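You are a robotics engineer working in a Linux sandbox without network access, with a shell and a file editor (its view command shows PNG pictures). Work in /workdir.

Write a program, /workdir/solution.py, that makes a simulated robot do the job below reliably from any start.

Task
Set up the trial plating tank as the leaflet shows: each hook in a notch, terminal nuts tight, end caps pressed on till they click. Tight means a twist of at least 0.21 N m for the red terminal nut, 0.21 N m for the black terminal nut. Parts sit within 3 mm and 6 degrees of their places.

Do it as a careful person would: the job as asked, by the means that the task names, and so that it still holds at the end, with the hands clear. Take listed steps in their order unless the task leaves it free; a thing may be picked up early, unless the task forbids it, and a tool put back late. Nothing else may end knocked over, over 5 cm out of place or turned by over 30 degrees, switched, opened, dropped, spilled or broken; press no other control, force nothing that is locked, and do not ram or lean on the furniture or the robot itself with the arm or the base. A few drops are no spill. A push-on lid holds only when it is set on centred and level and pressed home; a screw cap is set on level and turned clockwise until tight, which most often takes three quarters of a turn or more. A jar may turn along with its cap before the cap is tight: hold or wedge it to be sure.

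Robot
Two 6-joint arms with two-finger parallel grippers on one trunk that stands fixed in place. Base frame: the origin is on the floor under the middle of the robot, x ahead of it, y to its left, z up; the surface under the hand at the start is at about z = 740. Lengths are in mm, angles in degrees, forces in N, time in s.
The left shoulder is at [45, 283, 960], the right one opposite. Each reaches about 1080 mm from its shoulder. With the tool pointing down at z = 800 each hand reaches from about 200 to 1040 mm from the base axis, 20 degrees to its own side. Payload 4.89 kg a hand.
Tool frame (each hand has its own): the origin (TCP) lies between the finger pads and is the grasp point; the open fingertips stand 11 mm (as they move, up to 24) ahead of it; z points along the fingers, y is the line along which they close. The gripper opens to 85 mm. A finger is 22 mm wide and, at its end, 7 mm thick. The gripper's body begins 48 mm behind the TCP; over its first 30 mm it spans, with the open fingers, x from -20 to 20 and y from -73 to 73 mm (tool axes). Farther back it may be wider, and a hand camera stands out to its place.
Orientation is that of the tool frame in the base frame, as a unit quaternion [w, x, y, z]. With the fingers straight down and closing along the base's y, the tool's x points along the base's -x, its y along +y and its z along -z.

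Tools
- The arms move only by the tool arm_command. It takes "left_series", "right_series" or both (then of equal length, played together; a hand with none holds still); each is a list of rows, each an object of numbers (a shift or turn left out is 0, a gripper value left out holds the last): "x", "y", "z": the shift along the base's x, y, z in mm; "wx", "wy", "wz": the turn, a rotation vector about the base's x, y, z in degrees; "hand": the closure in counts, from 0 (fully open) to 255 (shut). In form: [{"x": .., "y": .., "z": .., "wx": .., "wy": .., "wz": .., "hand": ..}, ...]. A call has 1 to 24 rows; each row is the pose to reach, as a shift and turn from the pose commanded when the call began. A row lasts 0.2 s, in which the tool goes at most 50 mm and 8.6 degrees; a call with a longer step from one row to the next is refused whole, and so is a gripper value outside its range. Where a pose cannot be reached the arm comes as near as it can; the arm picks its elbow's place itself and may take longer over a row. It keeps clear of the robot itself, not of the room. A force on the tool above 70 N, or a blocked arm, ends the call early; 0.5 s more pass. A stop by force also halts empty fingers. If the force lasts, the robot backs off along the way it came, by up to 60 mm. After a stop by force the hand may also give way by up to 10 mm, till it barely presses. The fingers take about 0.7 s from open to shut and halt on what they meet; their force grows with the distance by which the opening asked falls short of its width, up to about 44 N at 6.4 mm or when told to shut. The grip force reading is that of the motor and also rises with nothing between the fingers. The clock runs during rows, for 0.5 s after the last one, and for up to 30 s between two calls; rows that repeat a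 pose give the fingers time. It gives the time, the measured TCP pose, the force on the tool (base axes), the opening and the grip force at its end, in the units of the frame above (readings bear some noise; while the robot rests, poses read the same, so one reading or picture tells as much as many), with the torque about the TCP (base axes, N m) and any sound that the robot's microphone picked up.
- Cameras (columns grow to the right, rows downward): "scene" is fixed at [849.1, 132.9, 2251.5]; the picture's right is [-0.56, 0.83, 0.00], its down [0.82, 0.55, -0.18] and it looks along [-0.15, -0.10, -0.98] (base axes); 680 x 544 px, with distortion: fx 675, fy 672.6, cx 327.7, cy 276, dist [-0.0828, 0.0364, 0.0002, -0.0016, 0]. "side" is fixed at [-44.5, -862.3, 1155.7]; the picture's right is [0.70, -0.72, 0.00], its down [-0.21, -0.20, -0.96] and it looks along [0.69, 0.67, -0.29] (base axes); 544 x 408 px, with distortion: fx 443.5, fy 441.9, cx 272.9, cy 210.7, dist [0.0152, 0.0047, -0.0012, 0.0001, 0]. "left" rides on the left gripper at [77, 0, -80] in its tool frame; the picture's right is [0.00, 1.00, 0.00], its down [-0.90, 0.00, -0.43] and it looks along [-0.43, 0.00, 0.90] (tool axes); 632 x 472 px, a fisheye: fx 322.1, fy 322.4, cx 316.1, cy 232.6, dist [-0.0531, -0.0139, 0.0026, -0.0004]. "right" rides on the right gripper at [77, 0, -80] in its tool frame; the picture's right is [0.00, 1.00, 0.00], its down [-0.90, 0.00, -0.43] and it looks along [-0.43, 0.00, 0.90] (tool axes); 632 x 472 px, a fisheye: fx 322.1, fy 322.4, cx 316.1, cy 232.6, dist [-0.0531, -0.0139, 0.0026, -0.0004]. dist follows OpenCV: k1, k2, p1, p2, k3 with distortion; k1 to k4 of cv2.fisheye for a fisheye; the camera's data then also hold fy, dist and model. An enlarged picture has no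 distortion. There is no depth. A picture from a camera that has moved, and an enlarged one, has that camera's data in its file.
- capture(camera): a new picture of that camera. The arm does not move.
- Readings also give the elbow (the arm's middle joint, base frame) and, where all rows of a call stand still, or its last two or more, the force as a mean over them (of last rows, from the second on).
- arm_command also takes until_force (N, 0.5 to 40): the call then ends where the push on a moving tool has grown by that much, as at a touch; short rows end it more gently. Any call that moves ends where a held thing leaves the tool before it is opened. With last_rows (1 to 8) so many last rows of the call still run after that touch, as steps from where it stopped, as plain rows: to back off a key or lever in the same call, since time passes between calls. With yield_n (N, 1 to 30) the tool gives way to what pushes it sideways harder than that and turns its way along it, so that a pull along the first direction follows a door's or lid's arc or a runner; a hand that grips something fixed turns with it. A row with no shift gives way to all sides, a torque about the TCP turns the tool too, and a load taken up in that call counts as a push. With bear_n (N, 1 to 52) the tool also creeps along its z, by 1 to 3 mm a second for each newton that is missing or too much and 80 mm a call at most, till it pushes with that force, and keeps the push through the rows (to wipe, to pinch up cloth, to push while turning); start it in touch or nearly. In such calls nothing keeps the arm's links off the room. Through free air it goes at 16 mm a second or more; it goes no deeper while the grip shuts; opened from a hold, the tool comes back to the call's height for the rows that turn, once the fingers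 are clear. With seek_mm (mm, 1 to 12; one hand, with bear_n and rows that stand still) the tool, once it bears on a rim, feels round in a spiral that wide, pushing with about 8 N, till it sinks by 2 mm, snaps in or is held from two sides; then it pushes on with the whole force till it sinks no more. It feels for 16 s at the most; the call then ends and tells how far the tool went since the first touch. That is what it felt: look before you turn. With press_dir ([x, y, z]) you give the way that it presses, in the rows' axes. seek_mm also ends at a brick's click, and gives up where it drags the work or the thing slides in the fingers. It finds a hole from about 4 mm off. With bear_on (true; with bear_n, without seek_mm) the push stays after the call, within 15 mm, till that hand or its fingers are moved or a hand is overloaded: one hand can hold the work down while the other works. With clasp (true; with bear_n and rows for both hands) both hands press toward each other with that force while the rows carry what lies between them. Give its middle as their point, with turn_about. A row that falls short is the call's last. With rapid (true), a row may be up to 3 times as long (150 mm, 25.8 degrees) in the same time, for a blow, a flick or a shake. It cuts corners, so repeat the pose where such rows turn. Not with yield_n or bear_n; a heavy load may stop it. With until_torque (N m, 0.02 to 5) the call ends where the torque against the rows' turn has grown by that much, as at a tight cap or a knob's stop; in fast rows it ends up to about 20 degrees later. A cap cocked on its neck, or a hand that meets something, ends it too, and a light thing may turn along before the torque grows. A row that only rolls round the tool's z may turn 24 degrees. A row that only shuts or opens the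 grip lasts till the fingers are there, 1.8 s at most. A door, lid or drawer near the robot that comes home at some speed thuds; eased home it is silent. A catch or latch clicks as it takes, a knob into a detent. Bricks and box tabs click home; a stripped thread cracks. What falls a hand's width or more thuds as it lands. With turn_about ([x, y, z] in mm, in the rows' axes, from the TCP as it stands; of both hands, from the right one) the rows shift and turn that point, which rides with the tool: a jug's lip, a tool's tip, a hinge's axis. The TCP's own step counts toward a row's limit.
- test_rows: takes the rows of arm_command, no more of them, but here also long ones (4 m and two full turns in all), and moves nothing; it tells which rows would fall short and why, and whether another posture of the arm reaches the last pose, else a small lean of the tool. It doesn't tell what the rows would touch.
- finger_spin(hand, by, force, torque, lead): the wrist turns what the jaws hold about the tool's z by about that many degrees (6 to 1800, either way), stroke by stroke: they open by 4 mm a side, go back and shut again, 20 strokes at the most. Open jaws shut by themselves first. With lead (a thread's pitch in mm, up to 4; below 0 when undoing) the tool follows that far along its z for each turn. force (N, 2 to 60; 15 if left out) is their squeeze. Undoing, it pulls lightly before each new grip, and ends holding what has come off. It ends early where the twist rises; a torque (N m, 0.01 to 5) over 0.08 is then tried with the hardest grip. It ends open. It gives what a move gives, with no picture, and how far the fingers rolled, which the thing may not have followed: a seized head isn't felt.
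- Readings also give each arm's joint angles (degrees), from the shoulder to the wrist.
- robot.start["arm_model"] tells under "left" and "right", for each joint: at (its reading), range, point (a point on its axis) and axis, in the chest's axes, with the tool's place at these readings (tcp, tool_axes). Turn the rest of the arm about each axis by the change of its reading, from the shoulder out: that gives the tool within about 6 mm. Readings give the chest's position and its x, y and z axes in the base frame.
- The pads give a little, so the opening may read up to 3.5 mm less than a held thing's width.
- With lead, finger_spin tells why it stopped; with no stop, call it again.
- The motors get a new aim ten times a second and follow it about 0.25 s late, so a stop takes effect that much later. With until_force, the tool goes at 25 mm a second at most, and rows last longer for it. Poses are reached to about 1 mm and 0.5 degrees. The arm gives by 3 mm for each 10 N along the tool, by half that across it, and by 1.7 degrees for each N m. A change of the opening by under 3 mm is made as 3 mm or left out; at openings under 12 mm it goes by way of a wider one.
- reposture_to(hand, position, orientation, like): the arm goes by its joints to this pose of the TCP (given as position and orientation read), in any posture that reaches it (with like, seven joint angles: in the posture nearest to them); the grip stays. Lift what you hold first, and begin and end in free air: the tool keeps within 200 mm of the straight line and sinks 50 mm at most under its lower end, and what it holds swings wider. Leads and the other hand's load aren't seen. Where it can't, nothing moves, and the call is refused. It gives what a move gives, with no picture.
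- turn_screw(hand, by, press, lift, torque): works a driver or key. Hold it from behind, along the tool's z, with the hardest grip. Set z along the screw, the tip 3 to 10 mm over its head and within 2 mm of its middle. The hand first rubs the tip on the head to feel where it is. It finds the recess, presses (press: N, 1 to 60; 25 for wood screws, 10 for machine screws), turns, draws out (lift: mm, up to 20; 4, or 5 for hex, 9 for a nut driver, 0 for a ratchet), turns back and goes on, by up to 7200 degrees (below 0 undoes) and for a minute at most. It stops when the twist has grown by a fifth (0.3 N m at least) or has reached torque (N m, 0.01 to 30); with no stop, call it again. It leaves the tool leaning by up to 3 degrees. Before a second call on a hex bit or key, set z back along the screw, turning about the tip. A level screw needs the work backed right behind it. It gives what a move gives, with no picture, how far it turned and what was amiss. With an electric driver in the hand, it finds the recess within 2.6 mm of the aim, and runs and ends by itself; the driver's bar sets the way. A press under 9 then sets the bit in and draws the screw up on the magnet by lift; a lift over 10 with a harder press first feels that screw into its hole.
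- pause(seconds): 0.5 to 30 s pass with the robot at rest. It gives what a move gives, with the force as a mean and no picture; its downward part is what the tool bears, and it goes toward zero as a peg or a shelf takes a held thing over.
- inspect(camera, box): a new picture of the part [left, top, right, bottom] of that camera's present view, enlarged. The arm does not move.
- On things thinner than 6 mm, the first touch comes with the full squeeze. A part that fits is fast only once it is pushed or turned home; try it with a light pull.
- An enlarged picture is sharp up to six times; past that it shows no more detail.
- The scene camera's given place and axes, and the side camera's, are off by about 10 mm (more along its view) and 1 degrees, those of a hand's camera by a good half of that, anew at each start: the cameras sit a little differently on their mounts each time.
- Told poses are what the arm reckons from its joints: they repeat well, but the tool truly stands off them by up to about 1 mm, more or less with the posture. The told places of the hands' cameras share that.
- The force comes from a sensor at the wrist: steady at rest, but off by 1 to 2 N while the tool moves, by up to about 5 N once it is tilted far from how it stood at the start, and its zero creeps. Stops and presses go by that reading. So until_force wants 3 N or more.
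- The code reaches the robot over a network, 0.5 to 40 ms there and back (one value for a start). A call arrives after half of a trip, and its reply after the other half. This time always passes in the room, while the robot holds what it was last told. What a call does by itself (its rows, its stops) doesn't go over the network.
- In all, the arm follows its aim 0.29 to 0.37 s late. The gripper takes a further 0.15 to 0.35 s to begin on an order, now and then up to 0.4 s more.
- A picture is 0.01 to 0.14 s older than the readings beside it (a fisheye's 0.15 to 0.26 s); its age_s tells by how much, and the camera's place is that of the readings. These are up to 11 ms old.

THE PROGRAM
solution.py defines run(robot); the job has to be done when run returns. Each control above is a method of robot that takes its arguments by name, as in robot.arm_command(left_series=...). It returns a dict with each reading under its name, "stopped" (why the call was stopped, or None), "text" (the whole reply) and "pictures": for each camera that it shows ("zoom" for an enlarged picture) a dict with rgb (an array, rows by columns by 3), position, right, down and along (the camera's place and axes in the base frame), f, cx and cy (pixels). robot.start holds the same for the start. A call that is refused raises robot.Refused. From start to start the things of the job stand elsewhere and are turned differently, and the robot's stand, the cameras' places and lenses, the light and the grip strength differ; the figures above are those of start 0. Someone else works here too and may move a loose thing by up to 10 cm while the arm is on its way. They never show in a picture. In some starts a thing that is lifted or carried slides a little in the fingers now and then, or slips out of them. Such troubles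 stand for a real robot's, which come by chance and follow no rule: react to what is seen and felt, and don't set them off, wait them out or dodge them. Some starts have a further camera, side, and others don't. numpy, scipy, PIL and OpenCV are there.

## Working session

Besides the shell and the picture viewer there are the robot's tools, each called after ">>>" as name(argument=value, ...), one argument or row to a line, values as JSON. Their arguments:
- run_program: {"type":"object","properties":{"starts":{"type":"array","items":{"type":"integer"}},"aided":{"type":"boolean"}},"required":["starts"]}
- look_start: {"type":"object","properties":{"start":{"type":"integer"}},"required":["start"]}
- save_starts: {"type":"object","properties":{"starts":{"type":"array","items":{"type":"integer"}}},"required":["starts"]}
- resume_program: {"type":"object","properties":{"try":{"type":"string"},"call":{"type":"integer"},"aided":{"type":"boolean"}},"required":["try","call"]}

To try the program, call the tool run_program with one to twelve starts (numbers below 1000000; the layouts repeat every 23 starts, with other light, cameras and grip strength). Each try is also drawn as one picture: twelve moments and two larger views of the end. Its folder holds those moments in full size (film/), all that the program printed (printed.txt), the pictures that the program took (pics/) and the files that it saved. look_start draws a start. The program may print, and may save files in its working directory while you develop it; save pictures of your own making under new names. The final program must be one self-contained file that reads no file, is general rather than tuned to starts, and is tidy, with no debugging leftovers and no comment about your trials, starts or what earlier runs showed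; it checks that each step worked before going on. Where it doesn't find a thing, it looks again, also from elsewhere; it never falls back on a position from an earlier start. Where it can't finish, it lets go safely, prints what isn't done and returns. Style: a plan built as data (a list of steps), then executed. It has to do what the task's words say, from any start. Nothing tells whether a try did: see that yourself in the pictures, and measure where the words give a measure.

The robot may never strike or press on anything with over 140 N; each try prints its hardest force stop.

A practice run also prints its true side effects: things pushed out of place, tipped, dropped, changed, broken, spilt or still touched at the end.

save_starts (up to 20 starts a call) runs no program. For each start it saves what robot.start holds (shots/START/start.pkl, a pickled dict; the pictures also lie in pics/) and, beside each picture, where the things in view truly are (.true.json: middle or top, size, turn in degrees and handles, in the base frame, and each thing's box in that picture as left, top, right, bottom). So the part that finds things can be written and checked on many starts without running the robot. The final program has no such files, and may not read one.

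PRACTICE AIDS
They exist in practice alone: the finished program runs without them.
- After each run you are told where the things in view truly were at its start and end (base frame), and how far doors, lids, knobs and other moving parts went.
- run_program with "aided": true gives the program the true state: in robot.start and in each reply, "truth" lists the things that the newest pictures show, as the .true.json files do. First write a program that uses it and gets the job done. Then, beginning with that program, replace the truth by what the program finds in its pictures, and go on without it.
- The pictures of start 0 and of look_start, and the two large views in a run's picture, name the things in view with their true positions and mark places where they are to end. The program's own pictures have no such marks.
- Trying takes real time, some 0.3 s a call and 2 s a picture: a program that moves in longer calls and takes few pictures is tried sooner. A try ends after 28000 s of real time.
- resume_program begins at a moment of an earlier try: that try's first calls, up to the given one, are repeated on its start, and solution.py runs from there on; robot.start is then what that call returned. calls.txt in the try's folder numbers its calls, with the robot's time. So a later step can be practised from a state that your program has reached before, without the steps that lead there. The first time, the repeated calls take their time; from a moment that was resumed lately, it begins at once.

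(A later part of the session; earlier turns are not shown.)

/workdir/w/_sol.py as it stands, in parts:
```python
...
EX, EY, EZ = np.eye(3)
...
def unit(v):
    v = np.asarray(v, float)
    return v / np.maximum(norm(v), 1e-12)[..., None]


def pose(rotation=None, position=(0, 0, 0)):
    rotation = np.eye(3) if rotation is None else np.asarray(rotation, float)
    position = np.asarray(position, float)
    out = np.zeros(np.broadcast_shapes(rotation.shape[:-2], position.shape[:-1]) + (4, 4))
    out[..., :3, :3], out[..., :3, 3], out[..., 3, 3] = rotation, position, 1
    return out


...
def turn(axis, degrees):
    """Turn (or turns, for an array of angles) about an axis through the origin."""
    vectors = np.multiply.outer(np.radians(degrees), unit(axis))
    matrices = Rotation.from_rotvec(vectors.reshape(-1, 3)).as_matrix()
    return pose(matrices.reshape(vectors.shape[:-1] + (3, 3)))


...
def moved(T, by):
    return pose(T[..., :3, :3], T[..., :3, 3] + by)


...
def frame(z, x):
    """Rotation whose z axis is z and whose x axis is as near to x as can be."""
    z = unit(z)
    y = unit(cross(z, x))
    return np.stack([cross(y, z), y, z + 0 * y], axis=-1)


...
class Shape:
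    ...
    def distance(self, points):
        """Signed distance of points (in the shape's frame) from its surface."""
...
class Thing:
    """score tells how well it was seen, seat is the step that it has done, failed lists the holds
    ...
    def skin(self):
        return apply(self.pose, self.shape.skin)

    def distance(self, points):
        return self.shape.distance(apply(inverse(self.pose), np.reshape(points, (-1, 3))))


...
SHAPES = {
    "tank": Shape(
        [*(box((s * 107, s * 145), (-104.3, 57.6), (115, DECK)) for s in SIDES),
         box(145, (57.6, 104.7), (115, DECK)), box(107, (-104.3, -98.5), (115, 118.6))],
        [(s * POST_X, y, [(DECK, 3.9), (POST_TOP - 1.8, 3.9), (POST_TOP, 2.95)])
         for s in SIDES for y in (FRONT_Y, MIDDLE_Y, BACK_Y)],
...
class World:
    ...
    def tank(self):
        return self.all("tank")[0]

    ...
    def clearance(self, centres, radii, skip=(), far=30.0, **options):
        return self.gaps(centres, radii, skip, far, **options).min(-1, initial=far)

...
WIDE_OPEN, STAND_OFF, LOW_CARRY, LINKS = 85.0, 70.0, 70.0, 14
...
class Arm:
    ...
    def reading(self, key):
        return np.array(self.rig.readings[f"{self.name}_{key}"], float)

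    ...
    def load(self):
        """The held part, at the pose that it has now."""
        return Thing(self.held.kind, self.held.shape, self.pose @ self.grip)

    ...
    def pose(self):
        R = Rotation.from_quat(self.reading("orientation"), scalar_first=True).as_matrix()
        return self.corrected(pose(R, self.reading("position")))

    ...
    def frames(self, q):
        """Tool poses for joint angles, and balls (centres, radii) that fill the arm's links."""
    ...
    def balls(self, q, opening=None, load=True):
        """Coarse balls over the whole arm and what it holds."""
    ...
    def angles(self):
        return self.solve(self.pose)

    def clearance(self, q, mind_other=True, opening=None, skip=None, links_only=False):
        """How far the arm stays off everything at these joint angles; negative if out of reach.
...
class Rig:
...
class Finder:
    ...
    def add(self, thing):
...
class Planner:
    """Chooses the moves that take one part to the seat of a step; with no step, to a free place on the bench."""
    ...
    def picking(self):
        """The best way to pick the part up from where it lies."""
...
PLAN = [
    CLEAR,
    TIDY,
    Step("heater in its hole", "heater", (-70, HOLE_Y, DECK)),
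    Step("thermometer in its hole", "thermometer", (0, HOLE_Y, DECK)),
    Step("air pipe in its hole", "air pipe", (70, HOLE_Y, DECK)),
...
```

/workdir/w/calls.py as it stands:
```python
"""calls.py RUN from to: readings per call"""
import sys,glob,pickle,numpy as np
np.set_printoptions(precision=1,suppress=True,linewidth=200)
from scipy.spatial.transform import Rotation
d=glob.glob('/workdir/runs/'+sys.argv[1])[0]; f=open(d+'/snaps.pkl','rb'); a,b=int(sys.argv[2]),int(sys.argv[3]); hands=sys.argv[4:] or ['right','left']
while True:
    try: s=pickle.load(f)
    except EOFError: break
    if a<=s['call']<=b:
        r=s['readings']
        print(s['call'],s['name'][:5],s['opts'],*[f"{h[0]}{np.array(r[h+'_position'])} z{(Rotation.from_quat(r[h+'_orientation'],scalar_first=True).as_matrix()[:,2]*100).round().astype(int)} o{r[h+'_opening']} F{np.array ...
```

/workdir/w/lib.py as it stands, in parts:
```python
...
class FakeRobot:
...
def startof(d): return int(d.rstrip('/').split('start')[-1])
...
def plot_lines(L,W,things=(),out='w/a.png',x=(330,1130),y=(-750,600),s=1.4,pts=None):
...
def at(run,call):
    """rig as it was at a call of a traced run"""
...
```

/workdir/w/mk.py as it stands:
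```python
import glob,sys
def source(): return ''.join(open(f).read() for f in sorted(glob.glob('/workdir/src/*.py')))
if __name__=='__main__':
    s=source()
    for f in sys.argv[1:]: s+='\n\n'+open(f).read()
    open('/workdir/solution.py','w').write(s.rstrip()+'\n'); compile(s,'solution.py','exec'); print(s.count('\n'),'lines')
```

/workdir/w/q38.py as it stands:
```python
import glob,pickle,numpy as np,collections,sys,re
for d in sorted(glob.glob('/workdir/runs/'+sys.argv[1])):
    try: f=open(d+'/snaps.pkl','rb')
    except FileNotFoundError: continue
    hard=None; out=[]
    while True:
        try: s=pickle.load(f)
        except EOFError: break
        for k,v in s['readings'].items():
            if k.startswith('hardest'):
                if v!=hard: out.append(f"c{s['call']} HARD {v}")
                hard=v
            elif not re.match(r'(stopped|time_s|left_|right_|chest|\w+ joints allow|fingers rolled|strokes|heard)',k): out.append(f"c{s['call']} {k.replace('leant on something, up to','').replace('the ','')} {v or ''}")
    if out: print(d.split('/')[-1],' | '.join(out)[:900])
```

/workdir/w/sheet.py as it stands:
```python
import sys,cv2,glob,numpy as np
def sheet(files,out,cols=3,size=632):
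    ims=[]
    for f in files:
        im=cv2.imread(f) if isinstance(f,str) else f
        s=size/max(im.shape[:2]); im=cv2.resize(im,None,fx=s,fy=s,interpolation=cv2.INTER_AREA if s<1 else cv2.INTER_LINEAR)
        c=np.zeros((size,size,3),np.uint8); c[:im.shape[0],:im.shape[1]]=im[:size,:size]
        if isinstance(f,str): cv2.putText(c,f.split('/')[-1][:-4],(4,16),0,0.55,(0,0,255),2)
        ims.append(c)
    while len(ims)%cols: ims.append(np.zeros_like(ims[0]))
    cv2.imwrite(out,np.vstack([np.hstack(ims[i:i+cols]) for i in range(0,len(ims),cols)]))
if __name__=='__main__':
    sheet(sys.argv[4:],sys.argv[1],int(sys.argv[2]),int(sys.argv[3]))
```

```bash
cd /workdir; export OMP_NUM_THREADS=1 OPENBLAS_NUM_THREADS=1; python3 w/q38.py '034*'; python3 w/tr.py '034_start127' -3 9 -v | cut -c1-230 | head -60; cat src/60_scout.py
```

```text
034_start126 c403 left upper arm  9 N  | c404 left upper arm  13 N  | c405 left upper arm  8 N  | c406 left upper arm  8 N  | c407 left upper arm  17 N  | c408 left upper arm  14 N  | c411 left upper arm  14 N 
034_start127  | = find [<tank [553,11,811] z[0.0,0.0,1.0] s0.70>] | = find [<shelf [1114,-22,1489] z[0.0,-0.0,1.0] s0.61>] | = find [<rack [776,-321,797] z[0.0,0.0,1.0] s0.70>] | = find [<stand [799,363,795] z[-0.0,0.01,1.0] s0.70
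 c128 > confirm <anode [849,-212,750] z[-0.64,-0.7,0.3] s0.54> | = confirm True
 c138 > confirm <anode [877,-440,745] z[0.44,-0.87,0.21] s0.57> | = confirm True
 c150 > confirm <panel [833,-307,759] z[-0.95,0.29,0.13] s0.57> | = confirm True
 c160 > confirm <anode [788,-368,752] z[-0.08,0.97,0.21] s0.57> | = confirm True | missing {} [[0.98,1.0,1.03] [1.0,1.0,1.0]]
#-2@240
#-1@240
#0@240
 c169 > pick pick heater l c1.1 w26 tip[0,0,11] rel0 tilt0 at[857,369,850] | sight True 0.77 [-0.7,-0.6,-0.0] n1 | unshifted True 0.74 25.60 n2
 c183 > seat seat heater l c0.0 w26 tip[0,0,10] rel0 tilt0 at[607,-79,863] | LOAD left 0.00 26.00 <heater [868,438,973] z[-0.07,-0.37,0.93] s0.00>
 c187 > search heater [867.85,437.68,972.74]
 c187 > comb [867.85,437.68,753.88] 140 | = find [<heater [829,473,751] z[-0.25,-0.97,0.07] s0.55>]
 c206 > pick pick heater l c4.9 w14 tip[-3,2,-56] rel75 tilt14 at[822,444,753] | sight True 0.67 [0.3,-0.0,-0.5] n3
 c211 > pick pick heater l c5.7 w14 tip[1,1,-55] rel75 tilt19 at[822,445,753] | sight True 0.69 [-0.3,0.0,-0.1] n4 | unshifted True 0.59 13.60 n5
 c223 > hand_over pass heater r c3.2 w26 tip[0,0,11] rel0 tilt37 at[419,-168,934] | gauge 2 0.24 0.70 [3.2,4.7,-0.5,-4.5,3.5,3.3] n6
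 c230 > hand_over pass heater r c3.2 w26 tip[0,0,11] rel0 tilt40 at[419,-169,933] | gauge 2 0.73 0.73 [-0.1,0.5,0.1,-0.1,-0.2,-2.3] n7
 c246 > seat seat heater r c0.0 w26 tip[0,0,11] rel0 tilt0 at[607,-79,863] | align 0.75 [-0.2,0.5] [[-0.2,0.1]] | gauge 2 0.70 0.70 [0.0,-0.1,0.3,-0.2,0.1,2.8] n8 | lower 0.17 [-0.1,0.0,0.9] | align 0.75 [0.1,0.3] [[0.3,-0.2]] | s
#1@419
 c263 > pick pick thermometer l c1.7 w32 tip[0,0,5] rel0 tilt1 at[902,393,849] | sight False 0.05 [0.0,0.0,0.0] n10
 c268 > confirm <thermometer [902,393,806] z[0.02,0.01,1.0] s0.62>
 c284 > comb [901.6,392.55,753.88] 110 None n5 | = confirm False
 c303 > look_again thermometer []
 c303 > search thermometer [552.77,11.4,810.88]
 c303 > comb [552.77,11.4,753.88] 140
 c343 > comb [553.26,13.93,761.87] 125 arr n7 | = find [<thermometer [452,-71,765] z[-0.98,0.19,0.0] s0.75>]
 c361 > pick pick thermometer r c7.7 w32 tip[0,-1,8] rel60 tilt30 at[410,-63,765] | sight False 0.08 [0.0,0.0,0.0] n11
 c367 > confirm <thermometer [452,-71,765] z[-0.98,0.19,0.0] s0.75>
 c382 > comb [451.9,-71.13,753.88] 110 None n5 | = confirm False
 c401 > look_again thermometer []
 c401 > search thermometer [552.77,11.4,810.88]
 c401 > comb [552.77,11.4,753.88] 140
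 c440 > comb [553.26,13.93,761.87] 125 arr n7
 c579 > comb [731.6,262.72,753.88] 85 arr
 c597 > comb [803.83,363.33,753.88] 85 arr
 c615 > comb [723.0,495.7,753.88] 85 arr
 c634 > comb [661.38,134.07,753.88] 85 arr
 c652 > comb [685.48,-180.0,753.88] 85 arr
 c671 > comb [611.91,-77.28,753.88] 85 arr
 c689 > comb [512.13,107.48,753.88] 85 arr
 c707 > comb [793.85,193.12,753.88] 85 arr
 c725 > comb [616.7,264.52,753.88] 85 arr
 c743 > comb [753.62,-313.44,753.88] 85 arr
 c761 > comb [725.31,351.1,753.88] 85 arr
 c779 > comb [451.53,-19.49,753.88] 85 arr
 c797 > comb [940.04,146.22,753.88] 85 arr
 c815 > comb [681.49,26.81,753.88] 85 arr
 c833 > look_again thermometer []
 c833 > search thermometer [552.77,11.4,810.88]
 c833 > comb [552.77,11.4,753.88] 140
 c873 > comb [553.26,13.93,761.87] 125 arr n7
 c1019 > comb [911.24,4.49,753.88] 85 arr
 c1037 > comb [894.28,-183.39,753.88] 85 arr
 c1055 > comb [686.03,495.75,753.88] 85 arr
 c1073 > comb [877.35,352.83,753.88] 85 arr
 c1091 > comb [381.26,64.08,753.88] 85 arr
 c1109 > comb [577.99,-390.92,753.88] 85 arr
 c1127 > comb [670.6,-226.74,753.88] 85 arr
 c1145 > comb [740.67,120.23,753.88] 85 arr
 c1163 > comb [791.73,-437.0,753.88] 85 arr
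 c1184 > comb [682.18,281.67,753.88] 85 arr
# ---------------------------------------------------------------------------------------------
# Looking: the overview, close looks, and the search for what is missing
# ---------------------------------------------------------------------------------------------

OVERVIEW = {  # the camera's place, the spot of the bench that it looks at, its heading
    "right": [((420, -200, 1200), (560, -150), 0), ((330, -100, 1200), (330, -100), 0),
              ((380, -20, 1170), (600, -130), -20), ((560, 50, 1230), (680, -120), -60),
              ((620, -150, 1250), (760, -200), -30), ((710, -100, 1260), (880, -170), -20),
              ((750, -330, 1260), (920, -380), 0), ((740, -430, 1260), (900, -620), -30),
              ((740, -620, 1260), (890, -540), 30), ((600, -680, 1220), (880, -620), 10),
              ((620, -620, 1220), (720, -450), 80), ((420, -620, 1170), (600, -420), 60),
              ((560, -480, 1220), (490, -340), 100), ((440, -620, 1200), (330, -600), 100),
              ((520, -720, 1220), (520, -680), 20), ((330, -500, 1200), (350, -620), -20),
              ((400, -500, 1220), (500, -480), 0), ((350, -380, 1170), (600, -330), 30),
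              ((450, -300, 1170), (820, -150), 10), ((600, -380, 1250), (760, -400), 0),
              ((480, -330, 1200), (620, -500), -45), ((600, -280, 1220), (480, -280), -70),
              ((330, -250, 1200), (330, -400), -60)],
    "left": [((420, 200, 1200), (560, 200), 0), ((330, 250, 1200), (330, 100), -40),
             ((380, 20, 1170), (620, 130), 20), ((560, -50, 1230), (700, 120), 60),
             ((560, 160, 1220), (490, 20), -100), ((450, 200, 1170), (820, 50), -10),
             ((620, 150, 1250), (760, 200), 30), ((720, 130, 1260), (870, 130), 20),
             ((720, 330, 1260), (880, 500), 40), ((600, 380, 1250), (760, 330), 0),
             ((760, 560, 1260), (880, 480), -20), ((620, 600, 1220), (740, 350), -80),
             ((560, 520, 1220), (430, 430), -100), ((520, 650, 1220), (520, 560), -20),
             ((420, 620, 1170), (620, 380), -60), ((330, 480, 1200), (430, 480), 0),
             ((420, 420, 1200), (350, 420), -40), ((350, 380, 1170), (600, 330), -30),
             ((400, 250, 1200), (400, 450), 70)],
}
SURVEYED = {-1: 740, 1: 600}  # how far to the right and to the left these pictures show the bench well
UNSEEN = Shape([box((200, 1500), 1500, (0, 900)), box((800, 1500), 1500, (0, 1000)), box((880, 1500), 1500, (0, 1120))],
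               grain=900)
LIKELY, SURE, CONFIRMED = 0.44, 0.57, 0.46
APART = 330  # how far to either side of the tank other people's things begin
IN_PLACE = (30, 15)  # how far a fixture may be left shifted and turned


def disc(middle, radius):
    return middle + np.vstack([radius * compass(30), radius / 2 * compass(60, 15), [0 * EZ]])


class Scout:
    def __init__(self, rig):
        self.rig, self.world, self.combed = rig, rig.world, []

    def missing(self):
        known = [thing.kind for thing in self.world.things] + [arm.held.kind for arm in self.rig.arms if arm.held]
        counts = {kind: count - known.count(kind) for kind, count in STOCK.items()}
        return {kind: count for kind, count in counts.items() if count > 0}

    @property
    def headroom(self):
        """How high a thing that has not been found may stand."""
        return max((160 if kind in INSTRUMENTS + ("rack", "stand") else 60 for kind in self.missing()), default=0)

    def overview(self, astray=0.0):
        """Pictures of the whole bench, from places that may be that far from the usual ones."""
        views = []
        for arm in self.rig.arms:
            arm.other.park()
            for eye, spot, way in OVERVIEW[arm.name]:
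                aside = self.rig.random.uniform(-astray, astray, (2, 3)) * (1, 1, 0)
                with suppress(Setback):
                    arm.travel(arm.aimed(eye + aside[0], (*spot, BENCH) + aside[1], way, 17))
                    views.append(arm.picture())
        return views

    def find_fixtures(self, astray):
        """Start afresh: calibrate the cameras on an overview, and find the large things in it."""
        self.world.things = [Thing("unseen", UNSEEN, np.eye(4))]
        for arm in self.rig.arms:
            arm.mount, arm.zeros = MOUNT, np.zeros(6)
        views = self.overview(astray)
        calibrate(self.rig.arms, views)
        self.world.things = []
        finder = Finder(self.world, views)
        for kind in FIXTURES[:-1]:
            finder.find(kind, 1, LIKELY)
        return finder

    def survey(self):
        """Find everything, looking again from elsewhere for what is not seen."""
        for astray in (0, 40, 60):
            with suppress(Setback):
                finder = self.find_fixtures(astray)
                if set(self.missing()).isdisjoint(FIXTURES[:-1]):
                    break
        if not self.world.all("tank"):
            raise Impasse("the tank was not found")
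        for arm in self.rig.arms:
            arm.cast[:] = colour_cast(self.world, [view for view in finder.views if view.hand == arm.name])
        found = self.harvest(finder, LIKELY)
        finder.find("cradle", 1, LIKELY - 0.05)
        self.note_clutter(finder)
        self.sift(finder, found)
        self.follow_up(finder)
        self.note_clutter(finder)

    def harvest(self, finder, least):
        """Find what is missing in these views; what was found may account for what hid another."""
        found = []
        while True:
            new = [thing for kind, count in self.missing().items() if kind not in FIXTURES
                   for thing in finder.find(kind, count, least)]
            found += new
            if not any(thing.kind in HANGERS for thing in new):
                return found

    def note_clutter(self, finder):
        """Take strong lines that nothing accounts for as the tops of other things, unless they hang
        in the air over a known one. Tall things near the wall reach back to it."""
        world, (lines, weights) = self.world, finder.unexplained(400)
        points, whose = along_lines(lines, 5)
        height, gap = points[:, 2] - world.top, world.distance(points, far=200)
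        apart = (np.abs(points[:, 1] - world.tank.middle[1]) > APART) & (gap > 45)
        apart &= (height < 55) | (points[:, 0] > world.wall - 330)
        least = np.where(apart, 3.2, np.where(height < 30, 6, 20))
        real, aloft = (height > 3) & (gap > 9) & (weights[whose] > least), (height > 40) & (gap > 45)
        low, tall = points[real & ~aloft], points[real & aloft]
        plumb = np.linspace(tall, tall * (1, 1, 0) + world.top * EZ, 30, axis=1)
        tall = tall[world.distance(plumb, world.all("shelf", "leaflet")).min(1) > 20]
        backs = [np.array([x, y, z]) + (back, 0, -drop) for x, y, z in np.unique(tall // 12, axis=0) * 12 + 6
                 for drop in np.arange(0, z - world.top, 20)
                 for back in range(0, 200 if x > world.wall - 260 else 1, 25)]
        backs = np.unique(np.reshape(backs, (-1, 3)) // 8, axis=0) * 8 + 4
        world.clutter = cKDTree(np.vstack([low, tall, backs, *(self.flank(side, tall) for side in SIDES)]))
        world.bystanders = cKDTree(self.bystanders(lines[weights > 15], finder.views))

    def bystanders(self, lines, views):
        """Points on raised lines away from the tank and, as round things leave no lines, round about
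        them wherever no view shows the bare bench. Small lots of them are shadows or mistakes."""
        world = self.world
        points = along_lines(lines[lines[..., 2].min(1) > world.top + 6], 4)[0]
        points = points[np.abs(points[:, 1] - world.tank.middle[1]) > APART]
        points = points[world.distance(points) > 4]
        around = np.mgrid[-11:12, -11:12].reshape(2, -1).T
        columns = 3 * np.unique((points[:, None, :2] // 3 + around).reshape(-1, 2), axis=0)
        cells = np.vstack([np.c_[columns, np.full(len(columns), world.top + z)] for z in (15, 19)])
        tree = cKDTree(np.vstack([points, cells[filled(world, views, cells)]]))
        lots = connected_components(tree.sparse_distance_matrix(tree, 4.5))[1]
        return tree.data[np.bincount(lots)[lots] > 150]

    def flank(self, side, tall):
        """Points that fill one end of the bench, where the overview shows too little: low in
        front, and near the wall as high as a standing card, from the first tall thing on."""
        world, things = self.world, self.world.without(*self.world.all("shelf", "leaflet"))
        reach = max((side * thing.skin[:, 1]).max() for thing in things) + 60
        grid = np.mgrid[world.front:world.wall:30, reach:1100:30, 10:290:30].reshape(3, -1).T
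        beyond, tall = grid[:, 1] > SURVEYED[side], tall[(side * tall[:, 1] > reach) & (tall[:, 0] > world.wall - 330)]
        behind = (grid[:, 1] > (side * tall[:, 1]).min(initial=np.inf)) & (grid[:, 0] > tall[:, 0].min(initial=np.inf))
        beyond &= (grid[:, 2] < 80) | (grid[:, 0] > world.wall - 330)
        return grid[behind | beyond] * (1, side, 1) + world.top * EZ

    def sift(self, finder, found):
        """Look closely at doubtful finds; where one proves false, the next best gets its turn."""
        for _ in range(4):
            doubtful = sorted((thing for thing in found if thing.score < SURE), key=lambda thing: thing.score)
            if all([self.confirm(thing) for thing in doubtful if thing.score < SURE]):
                return
            found = self.harvest(finder, LIKELY)

    def follow_up(self, finder, wanted=None):
        """Look closely at the likeliest places for what is still missing."""
        x, y = np.meshgrid(np.arange(self.world.front + 20, self.world.wall - 10, 20), np.arange(-760, 560, 20))
        cells = np.c_[x.ravel(), y.ravel(), np.full(x.size, self.world.top + 14)]
        cells = cells[self.world.distance(cells) > 1]
        for shelf in self.world.all("shelf"):
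            under = apply(inverse(shelf.pose), cells)
            cells = cells[(under[:, 0] < 60) | (np.abs(under[:, 1]) > 215)]
        blind = np.clip(1 - sum(view.sees(cells, self.world.things) for view in finder.views) / 7, 0.02, 1)
        around = cdist(cells, cells) < 75
        for _ in range(14):
            kinds = [kind for kind in self.missing() if kind not in FIXTURES and wanted in (None, kind)]
            if not kinds:
                self.combed = []
                return
            lines, weights = finder.lines
            points, whose = along_lines(lines, 5)
            hints = [(points, np.minimum(weights[whose], 8) / 12 * (points[:, 2] < self.world.top + 120))]
            hints += [(spot[None], 14 / (2 + rank)) for kind in kinds if kind in SMALL
                      for rank, spot in enumerate(finder.spots(SPOTS[kind])[:4])]
            signs = sum(((cdist(cells[:, :2], p[:, :2]) < 14) * w).sum(1) for p, w in hints)
            kin = [group for group in (HANGERS + SMALL + ("rack",), INSTRUMENTS + BARS + ("stand",))
                   if set(group) & set(kinds)]
            kin = np.array([thing.middle for thing in self.world.all("tank", *sum(kin, ()))])
            unvisited = 0.12 ** (cdist(cells, np.reshape(self.combed, (-1, 3))) < 85).sum(1)
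            promise = (blind + np.minimum(signs, 3)) * unvisited * np.exp(-cdist(cells, kin).min(1) / 130)
            near = around[(around @ promise).argmax()]
            place = np.average(cells[near], 0, promise[near] + 1e-9)
            self.combed.append(place)
            self.comb(place, 85, cells[near][np.argsort(-promise[near])[:24]])

    def comb(self, place, radius, points=None, views=()):
        """Look at a place from all sides and find what is missing there."""
        ring = disc(place, radius)
        views = list(views) + self.look(ring if points is None else points, 6, ring, views)
        found = self.harvest(Finder(self.world, views), CONFIRMED) if len(views) > 2 else []
        for thing in found:
            if thing.score < SURE - 0.05 and norm(thing.middle - place) > 20:
                self.confirm(thing, False)

    def search(self, kind, place):
        """Find a lost part again: round the place, else in the tank, else over the whole bench."""
        self.comb(np.array([place[0], place[1], self.world.top + 14]), 140)
        if kind in self.missing():
            floor = apply(self.world.tank.pose, [(x, y, 22) for x in range(-105, 106, 35) for y in range(-85, 81, 33)])
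            self.comb(floor.mean(0), 125, floor, self.look(floor, 7, disc(floor.mean(0), 125)))
        if kind in self.missing():
            finder = Finder(self.world, self.overview(50))
            self.sift(finder, self.harvest(finder, LIKELY))
            self.follow_up(finder, kind)

    def take_stock(self, place):
        """See where the tank and all loose parts are; any that are gone may be at this place of the tank."""
        self.relocate(self.world.tank)
        self.mind_rack()
        for part in self.world.loose:
            self.confirm(part, False)
        if set(self.missing()) - set(FIXTURES):
            self.comb(apply(self.world.tank.pose, place), 110)

    def mind_rack(self, place=None):
        """The rack is light and easily pushed: find it again, unless it is far from the place of concern."""
        for rack in self.world.all("rack"):
            if place is None or rack.distance(place)[0] < 120:
                with suppress(Setback):
                    self.relocate(rack)

    def confirm(self, thing, comb=True):
        """Look closely at a thing and mend its pose; if it is not there, forget it and look round."""
        points = apply(thing.pose, thing.shape.points)
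        frame_points = np.vstack([points, disc(thing.middle, 45)])
        views, points = [], points[::max(1, len(points) // 40)]
        for count in (3, 2):
            views += self.look(points, count, frame_points, views, (thing,))
            best = Finder(self.world, views).best_twin([thing.kind], thing.pose, (thing,))
            if best.score > CONFIRMED + 0.05 * (count == 3):
                thing.pose, thing.score = best.pose, best.score
                self.refresh(views, thing)
                return True
        self.world.things.remove(thing)
        if comb:
            self.comb(np.array([*thing.middle[:2], self.world.top + 14]), 110, None, views)
        return False

    def refresh(self, views, but):
        """Mend the poses of the rack and of other loose things where these views show them well."""
        finder = Finder(self.world, views)
        for thing in self.world.all("rack") + self.world.loose:
            points, share = apply(thing.pose, thing.shape.points[::7]), 0.25 if thing.kind == "rack" else 0.6
            others = self.world.without(thing)
            if thing is not but and sum(view.sees(points, others).mean() > share for view in views) > 2:
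                better = finder.tested(thing.kind, thing.pose, thing.kind == "rack", (thing,))
                if better.score > SURE - 0.05:
                    thing.pose, thing.score = better.pose, better.score

    def relocate(self, fixture):
        """Find a fixture again that may have shifted. If it has been pushed far, it must go back."""
        points = apply(fixture.pose, fixture.shape.points[::len(fixture.shape.points) // 60])
        finder = Finder(self.world, self.look(points, 5, np.vstack([points, disc(fixture.middle, 170)]), (), [fixture]))
        rough = finder.tested(fixture.kind, fixture.pose, True, [fixture])
        found = [finder.tested(fixture.kind, rough.pose, False, [fixture])]
        if found[0].score < LIKELY:
            with self.world.supposing([fixture, *self.world.riders(fixture)]):
                found = finder.find(fixture.kind, 1, LIKELY - 0.1)
        if not found:
            raise Setback(f"the {fixture.kind} was not found again")
        before, T = fixture.pose, found[0].pose
        self.world.carry(fixture, T @ turn(EZ, 180) if fixture.kind == "rack" and T[:3, 0] @ before[:3, 0] < 0 else T)
        if fixture.home is None and not alike(before, fixture.pose, *IN_PLACE):
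            fixture.home = before

    def viewpoints(self, arm, points, frame_points, count, earlier, skip=(), hand=None):
        """Tool poses from which an arm's camera sees the points from sides other than those of the
        earlier eyes, and their worth. The other arm's hand may be in the way, and stay there."""
        target = (frame_points.min(0) + frame_points.max(0)) / 2
        ways = np.array([bearing(a) * np.sin(t) + EZ * np.cos(t) for t in np.radians((9, 24, 40, 56))
                         for a in np.arange(0, 360, 60 if t < 0.2 else 24)])
        nearest = max(230, 2.3 * norm(frame_points - target).max())
        eyes = np.vstack([target + ways * (nearest + further) for further in (0, 100, 220)])
        poses = arm.aimed(eyes[:, None], target, np.arange(0, 360, 45))
        q = arm.joints(poses)
        usable = np.isfinite(q[..., 0]) & (poses[..., 2, 2] < -0.45)
        balls, floor = gripper_balls(round(arm.opening)), self.world.top + self.headroom * (not hand)
        usable &= (apply(poses, balls[:, :3])[..., 2] - balls[:, 3]).min(-1) > floor
        others = [thing for thing in self.world.without(*skip)
                  if thing.kind in FIXTURES + ("leaflet",) or norm(thing.middle - target) < thing.shape.radius + 70]
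        seen = np.ones((len(eyes), len(points)), bool)
        for other in others + [hand] * bool(hand):
            local = inverse(other.pose)
            seen &= ~other.shape.hides(np.tile(apply(local, points), (len(eyes), 1)),
                                       np.repeat(apply(local, eyes), len(points), 0)).reshape(seen.shape)
        ways, need = unit(eyes - target), np.ones(len(points))
        merit = (nearest / norm(eyes - target)) ** 0.6 * (0.7 + 0.3 * ways[:, 2])
        for eye in earlier:
            merit *= np.clip(np.sin(np.radians(angle_between(ways, eye - target))) / (0.9 if hand else 0.57), 0.1, 1)
        chosen, worth, last = [], 0, arm.angles
        while len(chosen) < count and usable.any():
            gain = merit * (seen @ need + 0.01) * usable.any(1)
            k = gain.argmax()
            options = np.nonzero(usable[k])[0]
            gap = arm.clearance(q[k, options], bool(arm.other.held)) - 10 * bool(hand)
            usable[k] = False
            if gap.max() > 18:
                effort = norm((q[k, options] - last) * (1, 1, 1, 1, 1, 0.7)) + 1e3 * (gap < 18) - 4 * gap
                chosen.append(poses[k, options[effort.argmin()]])
                last, worth, need = q[k, options[effort.argmin()]], worth + gain[k], need * np.where(seen[k], 0.65, 1)
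                merit *= np.clip(angle_between(ways, ways[k]) / 35, 0.1, 1)
        return chosen, worth

    def look(self, points, count, frame_points=None, earlier=(), skip=()):
        """Pictures of the points from different sides, with the frame's points in them."""
        frame_points = points if frame_points is None else frame_points
        plans = [(arm, *self.viewpoints(arm, points, frame_points, count, [view.eye for view in earlier], skip))
                 for arm in self.rig.arms if not arm.held]
        arm, poses, _ = max(plans, key=lambda plan: plan[2] * (1 if plan[0].parked else 1.15))
        views = []
        while poses:
            with suppress(Setback):
                arm.travel(poses.pop(int(norm(arm.joints(np.array(poses)) - arm.angles).argmin())))
                views.append(arm.picture(frame_points))
        return views
```

View /workdir/runs/034_start127/film.png

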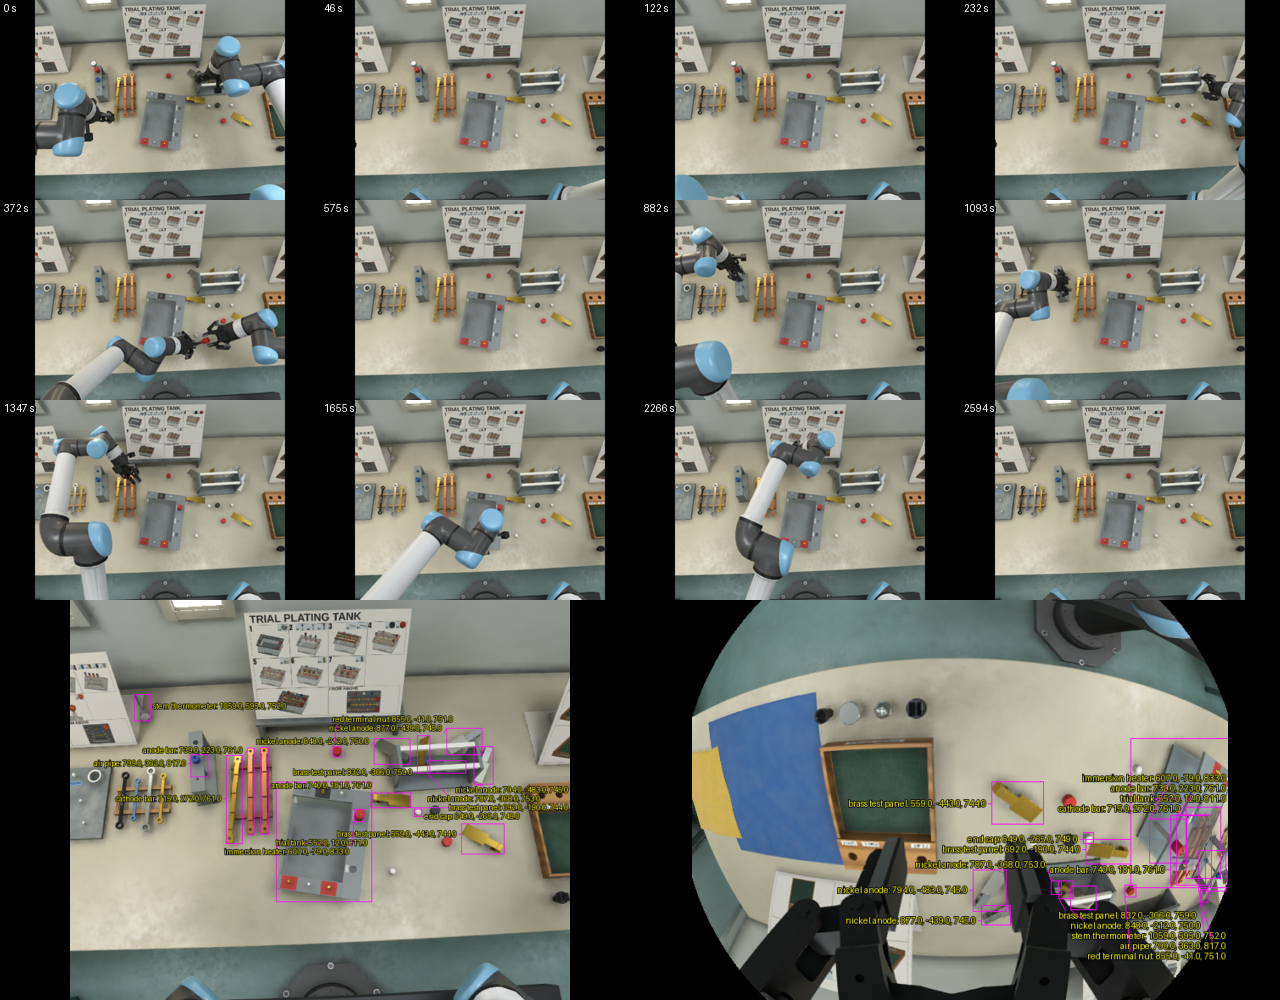

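```bash
cd /workdir; export OMP_NUM_THREADS=1 OPENBLAS_NUM_THREADS=1; python3 w/calls.py 034_start126 399 413 | cut -c1-330; python3 w/tr.py '034_start126' 0 9 -v | grep -E "c(3[7-9]|4[0-2])[0-9] " | cut -c1-250; cd w; cat > q37.py <<'E'
from lib import *
for call in (403,404,407):
    rig=at('034_start126',call); arm=rig.arms[1]; w=rig.world; print(rig.readings['left_elbow'],rig.readings['right_elbow'],arm.base,rig.arms[0].base,w.front)
    q=arm.angles; T,c,r=arm.frames(q); print(q,c[0],c[8],arm.clearance(q[None]))
    oc,orad=rig.arms[0].balls(rig.arms[0].angles[None]); inward=unit(c[8]-c[0])
    for off in (0,138):
        ax=np.linspace(arm.base,c[0],30)+off*inward; D=cdist(ax,oc[0])-orad; i,j=np.unravel_index(D.argmin(),D.shape); print(off,'other arm',D.min(),i,j,oc[0,j],'world',w.distance(ax,far=300).min())
        oo=rig.arms[0].frames(rig.arms[0].angles)[1]; oin=unit(oo[8]-oo[0]); ox=np.linspace(rig.arms[0].base,oo[0],30)+off*oin; D=cdist(ax,ox); print('  upper-upper',D.min(),np.unravel_index(D.argmin(),D.shape))
print(rig.robot.start['arm_model']['left'])
E
python3 q37.py
```

```text
399 arm_c {} r[677.1 151.9 775.5] z[  -1   -1 -100] o14.0 F[-0.5  0.4  0.3] q[  34   61    0   52  112   90 -147] l[ 400.1  560.  1130.6] z[   1    0 -100] o34.4 F[-0.1 -0.3  0.2] q[-44 -21   0 109  88  90 -44]  
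400 arm_c {'until_force': 12} r[676.9 152.7 845.3] z[  -1   -1 -100] o14.0 F[-0.3  0.4 -5.2] q[  34   57    0   49  105   90 -147] l[ 400.2  560.  1130.6] z[   1    0 -100] o34.4 F[ 0.6 -0.2  0.1] q[-44 -21   0 109  88  90 -44]  
401 pause {'seconds': 0.5} r[677.  152.6 845.1] z[  -1   -1 -100] o14.0 F[-0.6  0.9 -5.3] q[  34   57    0   49  105   90 -147] l[ 400.2  560.  1130.5] z[   1    0 -100] o34.4 F[ 0.4 -0.5  0. ] q[-44 -21   0 109  88  90 -44]  
403 arm_c {'until_force': 8} r[ 346.8  284.4 1032.8] z[ -6   9 -99] o14.0 F[ 1.   1.5 -3.5] q[  56   35    0   61   98   84 -101] l[ 400.1  560.  1130.6] z[   1    0 -100] o34.4 F[ 0.  -0.8  0.3] q[-44 -21   0 109  88  90 -44] stopped in row 14 (right hand): the force on the tool change 
404 arm_c {} r[ 332.3  285.7 1038.8] z[  -6    8 -100] o14.8 F[ 9.2  1.8 -4.5] q[ 57  34   0  60  97  85 -98] l[ 400.1  559.9 1130.6] z[   1    0 -100] o34.4 F[ 0.5 -0.5 -0.1] q[-44 -21   0 109  88  90 -44]  
405 pause {'seconds': 0.5} r[ 332.2  285.8 1038.8] z[  -6    8 -100] o14.8 F[ 9.   1.5 -4.3] q[ 57  34   0  60  97  85 -98] l[ 400.1  559.9 1130.6] z[   1    0 -100] o34.4 F[-0.2 -0.3 -0.3] q[-44 -21   0 109  88  90 -44]  
406 arm_c {'until_force': 8} r[ 328.1  286.3 1158.7] z[ -6   8 -99] o14.0 F[ 0.2  0.4 -5.4] q[ 57  36   0  40  78  84 -99] l[ 400.1  560.  1130.6] z[   1    0 -100] o34.4 F[ 0.2 -0.5 -0.2] q[-44 -21   0 109  88  90 -44]  
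407 arm_c {} r[ 334.4  285.1 1158.3] z[  -5    8 -100] o15.7 F[15.  -0.6 -6. ] q[ 57  36   0  40  79  85 -98] l[ 435.8  445.1 1247.7] z[-53 -69 -50] o34.4 F[0.1 0.5 1. ] q[-35  12   0  67  20  75 -60]  
408 pause {'seconds': 0.5} r[ 334.4  285.1 1158.3] z[  -5    8 -100] o15.7 F[15.  -0.3 -6.3] q[ 57  36   0  40  79  85 -98] l[ 435.8  445.1 1247.8] z[-53 -69 -49] o34.4 F[0.3 0.6 0.7] q[-35  12   0  67  19  75 -60]  
411 arm_c {} r[ 328.   286.4 1158.9] z[ -6   8 -99] o14.0 F[ 0.1  0.4 -4.6] q[ 57  36   0  40  78  84 -99] l[ 400.9  560.6 1130.2] z[   0   -1 -100] o34.4 F[ 0.3 -0.5 -0.7] q[-44 -20   0 108  88  90 -44]  
412 arm_c {'until_force': 8} r[677.9 -68.5 954.6] z[   2    3 -100] o14.0 F[ 0.1  1.2 -4.5] q[ 18  31   0  78 111  89  -1] l[ 400.9  560.6 1129.9] z[   0   -1 -100] o34.4 F[ 0.5 -0.5 -0.6] q[-44 -20   0 108  88  90 -44]  
413 arm_c {'until_force': 8} r[ 692.6 -127.4  931. ] z[   3    1 -100] o14.0 F[ 0.   1.  -4.7] q[ 14  31   0  83 115  90  12] l[ 401.   560.6 1129.9] z[   0   -1 -100] o34.4 F[ 0.9 -0.8 -0.5] q[-44 -20   0 108  88  90 -44]  
 c371 > seat seat anode bar r c0.0 w13 tip[0,0,-3] rel0 tilt0 at[684,-177,863] | align 0.66 [-0.0,0.2] [[-0.2,0.2]] | gauge 2 0.67 0.67 [-0.4,0.0,-0.2,-0.5,0.0,0.1] n19 | lower 0.85 [0.0,0.7,-3.6] | align 0.66 [0.1,0.2] [[0.0,0.3]] | shows_seated Tru
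 c387 > pick pick cathode bar r c1.0 w13 tip[0,0,-3] rel0 tilt0 at[677,152,755] | sight True 0.70 [0.3,0.2,0.1] n21 | unshifted True 0.65 14.00 n22
 c402 > seat seat cathode bar r c0.0 w13 tip[0,0,-3] rel0 tilt1 at[686,-127,863]
 c404 ! seat the right arm did not get there (stopped in row 14 (right hand): the force on the tool changed by as much as was asked; the commanded pose now lies on the row's line,as far along as the tool got) | gauge 2 0.36 0.65 [7.1,-0.3,-2.9,0.1,-1
 c410 > seat seat cathode bar r c0.8 w13 tip[-7,0,0] rel2 tilt2 at[686,-127,863] | align 0.69 [0.1,0.3] [[0.0,0.2]] | gauge 2 0.62 0.62 [0.3,0.1,-0.0,-0.7,1.7,4.2] n24
 c417 > seat seat cathode bar r c0.8 w13 tip[-7,0,0] rel0 tilt0 at[686,-127,863] | align 0.66 [0.1,0.2] [[0.0,0.3]] | gauge 2 0.63 0.63 [-0.1,-0.0,0.3,-0.1,0.1,-0.1] n25 | lower 0.71 [-0.4,0.6,-0.8] | align 0.67 [0.0,0.3] [[-0.0,0.4]] | shows_seated 
[-44.0, 311.0, 1356.8] [190.9, -213.9, 1307.8] [ 60.  420.1 960. ] [  60.  -419.9  960. ] 245.05637028745468
[-43.77 -20.73 108.6   88.11  89.8  -43.66] [ -48.64  316.03 1357.48] [  46.83  216.38 1357.48] [30.]
0 other arm 182.93901340211025 3 93 [ 215.52  330.1  1023.2 ] world 300.0
  upper-upper 589.4695977577483 (np.int64(29), np.int64(29))
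138 other arm 74.3800292676891 3 93 [ 215.52  330.1  1023.2 ] world 300.0
  upper-upper 362.1740899622212 (np.int64(29), np.int64(29))
[-44.0, 311.0, 1356.8] [185.2, -213.9, 1310.0] [ 60.  420.1 960. ] [  60.  -419.9  960. ] 245.05637028745468
[-43.76 -20.74 108.6   88.11  89.8  -43.65] [ -48.69  316.03 1357.47] [  46.75  216.35 1357.47] [30.]
0 other arm 169.8850526006905 3 93 [ 202.42  335.24 1029.17] world 300.0
  upper-upper 587.2825024692642 (np.int64(29), np.int64(29))
138 other arm 66.50932456006072 3 93 [ 202.42  335.24 1029.17] world 300.0
  upper-upper 363.6865898489023 (np.int64(29), np.int64(29))
[134.0, 464.0, 1376.1] [191.1, -206.1, 1303.1] [ 60.  420.1 960. ] [  60.  -419.9  960. ] 245.05637028745468
[-35.11  11.7   66.86  19.62  75.07 -60.36] [ 130.51  469.68 1376.17] [ 209.89  356.8  1376.17] [30.]
0 other arm 147.48961099258432 14 95 [ 212.91  352.6  1148.43] world 300.0
  upper-upper 672.431362592425 (np.int64(19), np.int64(29))
138 other arm 28.882488057995616 14 94 [ 204.95  333.65 1156.91] world 300.0
  upper-upper 491.5574105616216 (np.int64(19), np.int64(29))
{'at': [12.75, 3.76, 0.0, 95.66, 99.49, 90.01, 12.71], 'range': [[-170.0, 170.0], [-95.0, 112.0], [0.0, 0.0], [2.0, 164.0], [-66.0, 273.0], [-170.0, 170.0], [-175.0, 175.0]], 'point': [[60.0, 420.0, 0.0], [29.5, 285.4, 0.0], [29.5, 285.4, 0.0], [85.7, 407.0, 424.1], [462.8, 321.7, 359.9], [434.8, 197.8, 359.9], [532.5, 175.7, 260.0]], 'axis': [[0.0, 0.0, -1.0], [0.2207, 0.9753, 0.0], [0.0, 0.0, 0.0], [0.2207, 0.9753, 0.0], [-0.2207, -0.9753, 0.0], [0.9753, -0.2207, 0.001], [-0.001, 0.0, 1.0]], 'slides': [False, False, False, False, False, False, False], 'tcp': [532.6, 175.7, 117.9], 'tool_axes': [[-1.0, 0.0007, -0.001], [0.0007, 1.0, 0.0], [0.001, 0.0, -1.0]]}
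```

```bash
cd /workdir/w; export OMP_NUM_THREADS=1 OPENBLAS_NUM_THREADS=1; cat > q40.py <<'E'
from lib import *
res=[]
for d in sorted(glob.glob('/workdir/runs/03[124]*')):
    rig=Rig(FakeRobot(startof(d))); f=open(d+'/snaps.pkl','rb'); seen=set()
    while True:
        try: s=pickle.load(f)
        except EOFError: break
        rig.readings=s['readings']; key=tuple(np.round(np.r_[s['readings']['left_position'],s['readings']['right_position']]/5))
        if key in seen: continue
        seen.add(key); B=[]
        for a,h in zip(rig.arms,s['arms']):
            a.held=None if h[0] is None else Thing(h[0]['kind'],SHAPES[h[0]['kind']],None); a.grip=h[1]
            q=np.delete(a.reading('joint angles'),2); c,r=a.balls(q); inward=unit(c[8]-c[0]); up=np.vstack([np.linspace(a.base,c[0],15)+138*inward,a.base,a.base-100*EZ]); B.append((c,r,up))
        for i in (0,1):
            c,r,up=B[i]; res.append(((cdist(c[LINKS:],up).min(1)-r[LINKS:]).min()-72,(cdist(c,B[1-i][2]).min(1)-r).min()-72,d[-12:],s['call'],i,bool(rig.arms[i].held)))
for k in (0,1):
    res.sort(key=lambda x:x[k]); print('own' if k==0 else 'other',np.percentile([x[k] for x in res],[0.1,0.3,1,3,10]))
    for x in res[:10]: print('  ',round(x[k]),*x[2:])
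E
python3 q40.py
```

```text
own [ 81.9  107.72 139.59 175.25 243.97]
   -19 032_start104 1288 0 False
   -19 032_start104 1180 0 False
   -18 032_start104 1181 0 False
   -8 032_start104 1287 0 False
   29 032_start109 971 0 False
   38 031_start118 895 0 False
   48 032_start109 970 0 False
   53 031_start112 1610 0 False
   57 034_start126 871 0 True
   60 031_start103 702 0 True
other [ 49.67  65.69 117.01 182.61 245.2 ]
   -42 034_start126 407 0 True
   -14 032_start119 362 0 False
   -5 034_start126 404 0 True
   3 034_start126 403 0 True
   8 032_start119 619 0 False
   27 031_start113 854 1 False
   28 031_start112 2120 0 False
   31 034_start126 406 0 True
   32 032_start107 252 1 False
   36 032_start101 790 1 False
```

```bash
cd /workdir/w; export OMP_NUM_THREADS=1 OPENBLAS_NUM_THREADS=1; grep -n -E "LINKS|9:" ../src/*.py | cut -c1-170; cat > q41.py <<'E'
from lib import *
rig=at('034_start127',303); w=rig.world; print(w.wall, w.tank.middle)
R=frame(np.array([-1,0,0.138]),EZ)
for sgn in (1,-1):
  for ang in (0,15,-15):
    T=turn(EZ,ang)@pose(frame(np.array([sgn,0,0.138]),EY)); t=Thing('thermometer',SHAPES['thermometer'],T); t.pose=moved(T,np.array([1059,595,0])-t.middle*(1,1,0)); t.pose=moved(t.pose,EZ*(w.top+0.5-t.skin[:,2].min()))
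    w.things.append(t); m=Planner(rig,t,PLAN[3]).picking(); print(sgn,ang,t.middle,m.action,m.cost, w.clutter.query(t.skin)[0].min()); 
    cl=w.clutter; w.clutter=None; m=Planner(rig,t,PLAN[3]).picking(); print('   no clutter',m.action,m.cost); w.clutter=cl
    w.things.remove(t)
P=w.clutter.data; P=P[(P[:,1]>400)&(P[:,0]>800)]
im=plot_lines([],[],w.things,x=(330,1350),y=(-800,900),s=0.7,pts=w.clutter.data,out='a.png')
E
python3 q41.py
```

```text
../src/40_arm.py:8:WIDE_OPEN, STAND_OFF, LOW_CARRY, LINKS = 85.0, 70.0, 70.0, 14
../src/40_arm.py:166:            off_trunk = (centres[:, 9:, 0] - radii[9:] - 90).min(1)
../src/70_grips.py:39:    pad = np.array([(x, 0, tip - z) for x in range(-10, 11, 2) for z in np.r_[0.5:8, 9:36:2]])
../src/70_grips.py:321:            gap = np.minimum(apart[:, :LINKS].min((1, 2)), apart[:, :, :LINKS].min((1, 2)))
1135.3382930490034 [552.77  11.4  810.88]
1 0 [1059.    595.    751.04] None inf 1.7603617065464832
   no clutter pick 5.472553778101575
1 15 [1059.    595.    751.04] None inf 2.504796607157729
   no clutter pick 5.472553778101575
1 -15 [1059.    595.    751.04] None inf 1.2310424180079658
   no clutter pick 5.472553778101575
-1 0 [1059.    595.    751.04] None inf 1.4982565128215626
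   no clutter pick 3.267379394439331
-1 15 [1059.    595.    751.04] pick 7.713281071302249 1.4712753359101542
   no clutter pick 3.267379394439331
-1 -15 [1059.    595.    751.04] None inf 1.4088729505956559
   no clutter pick 3.267379394439331
```

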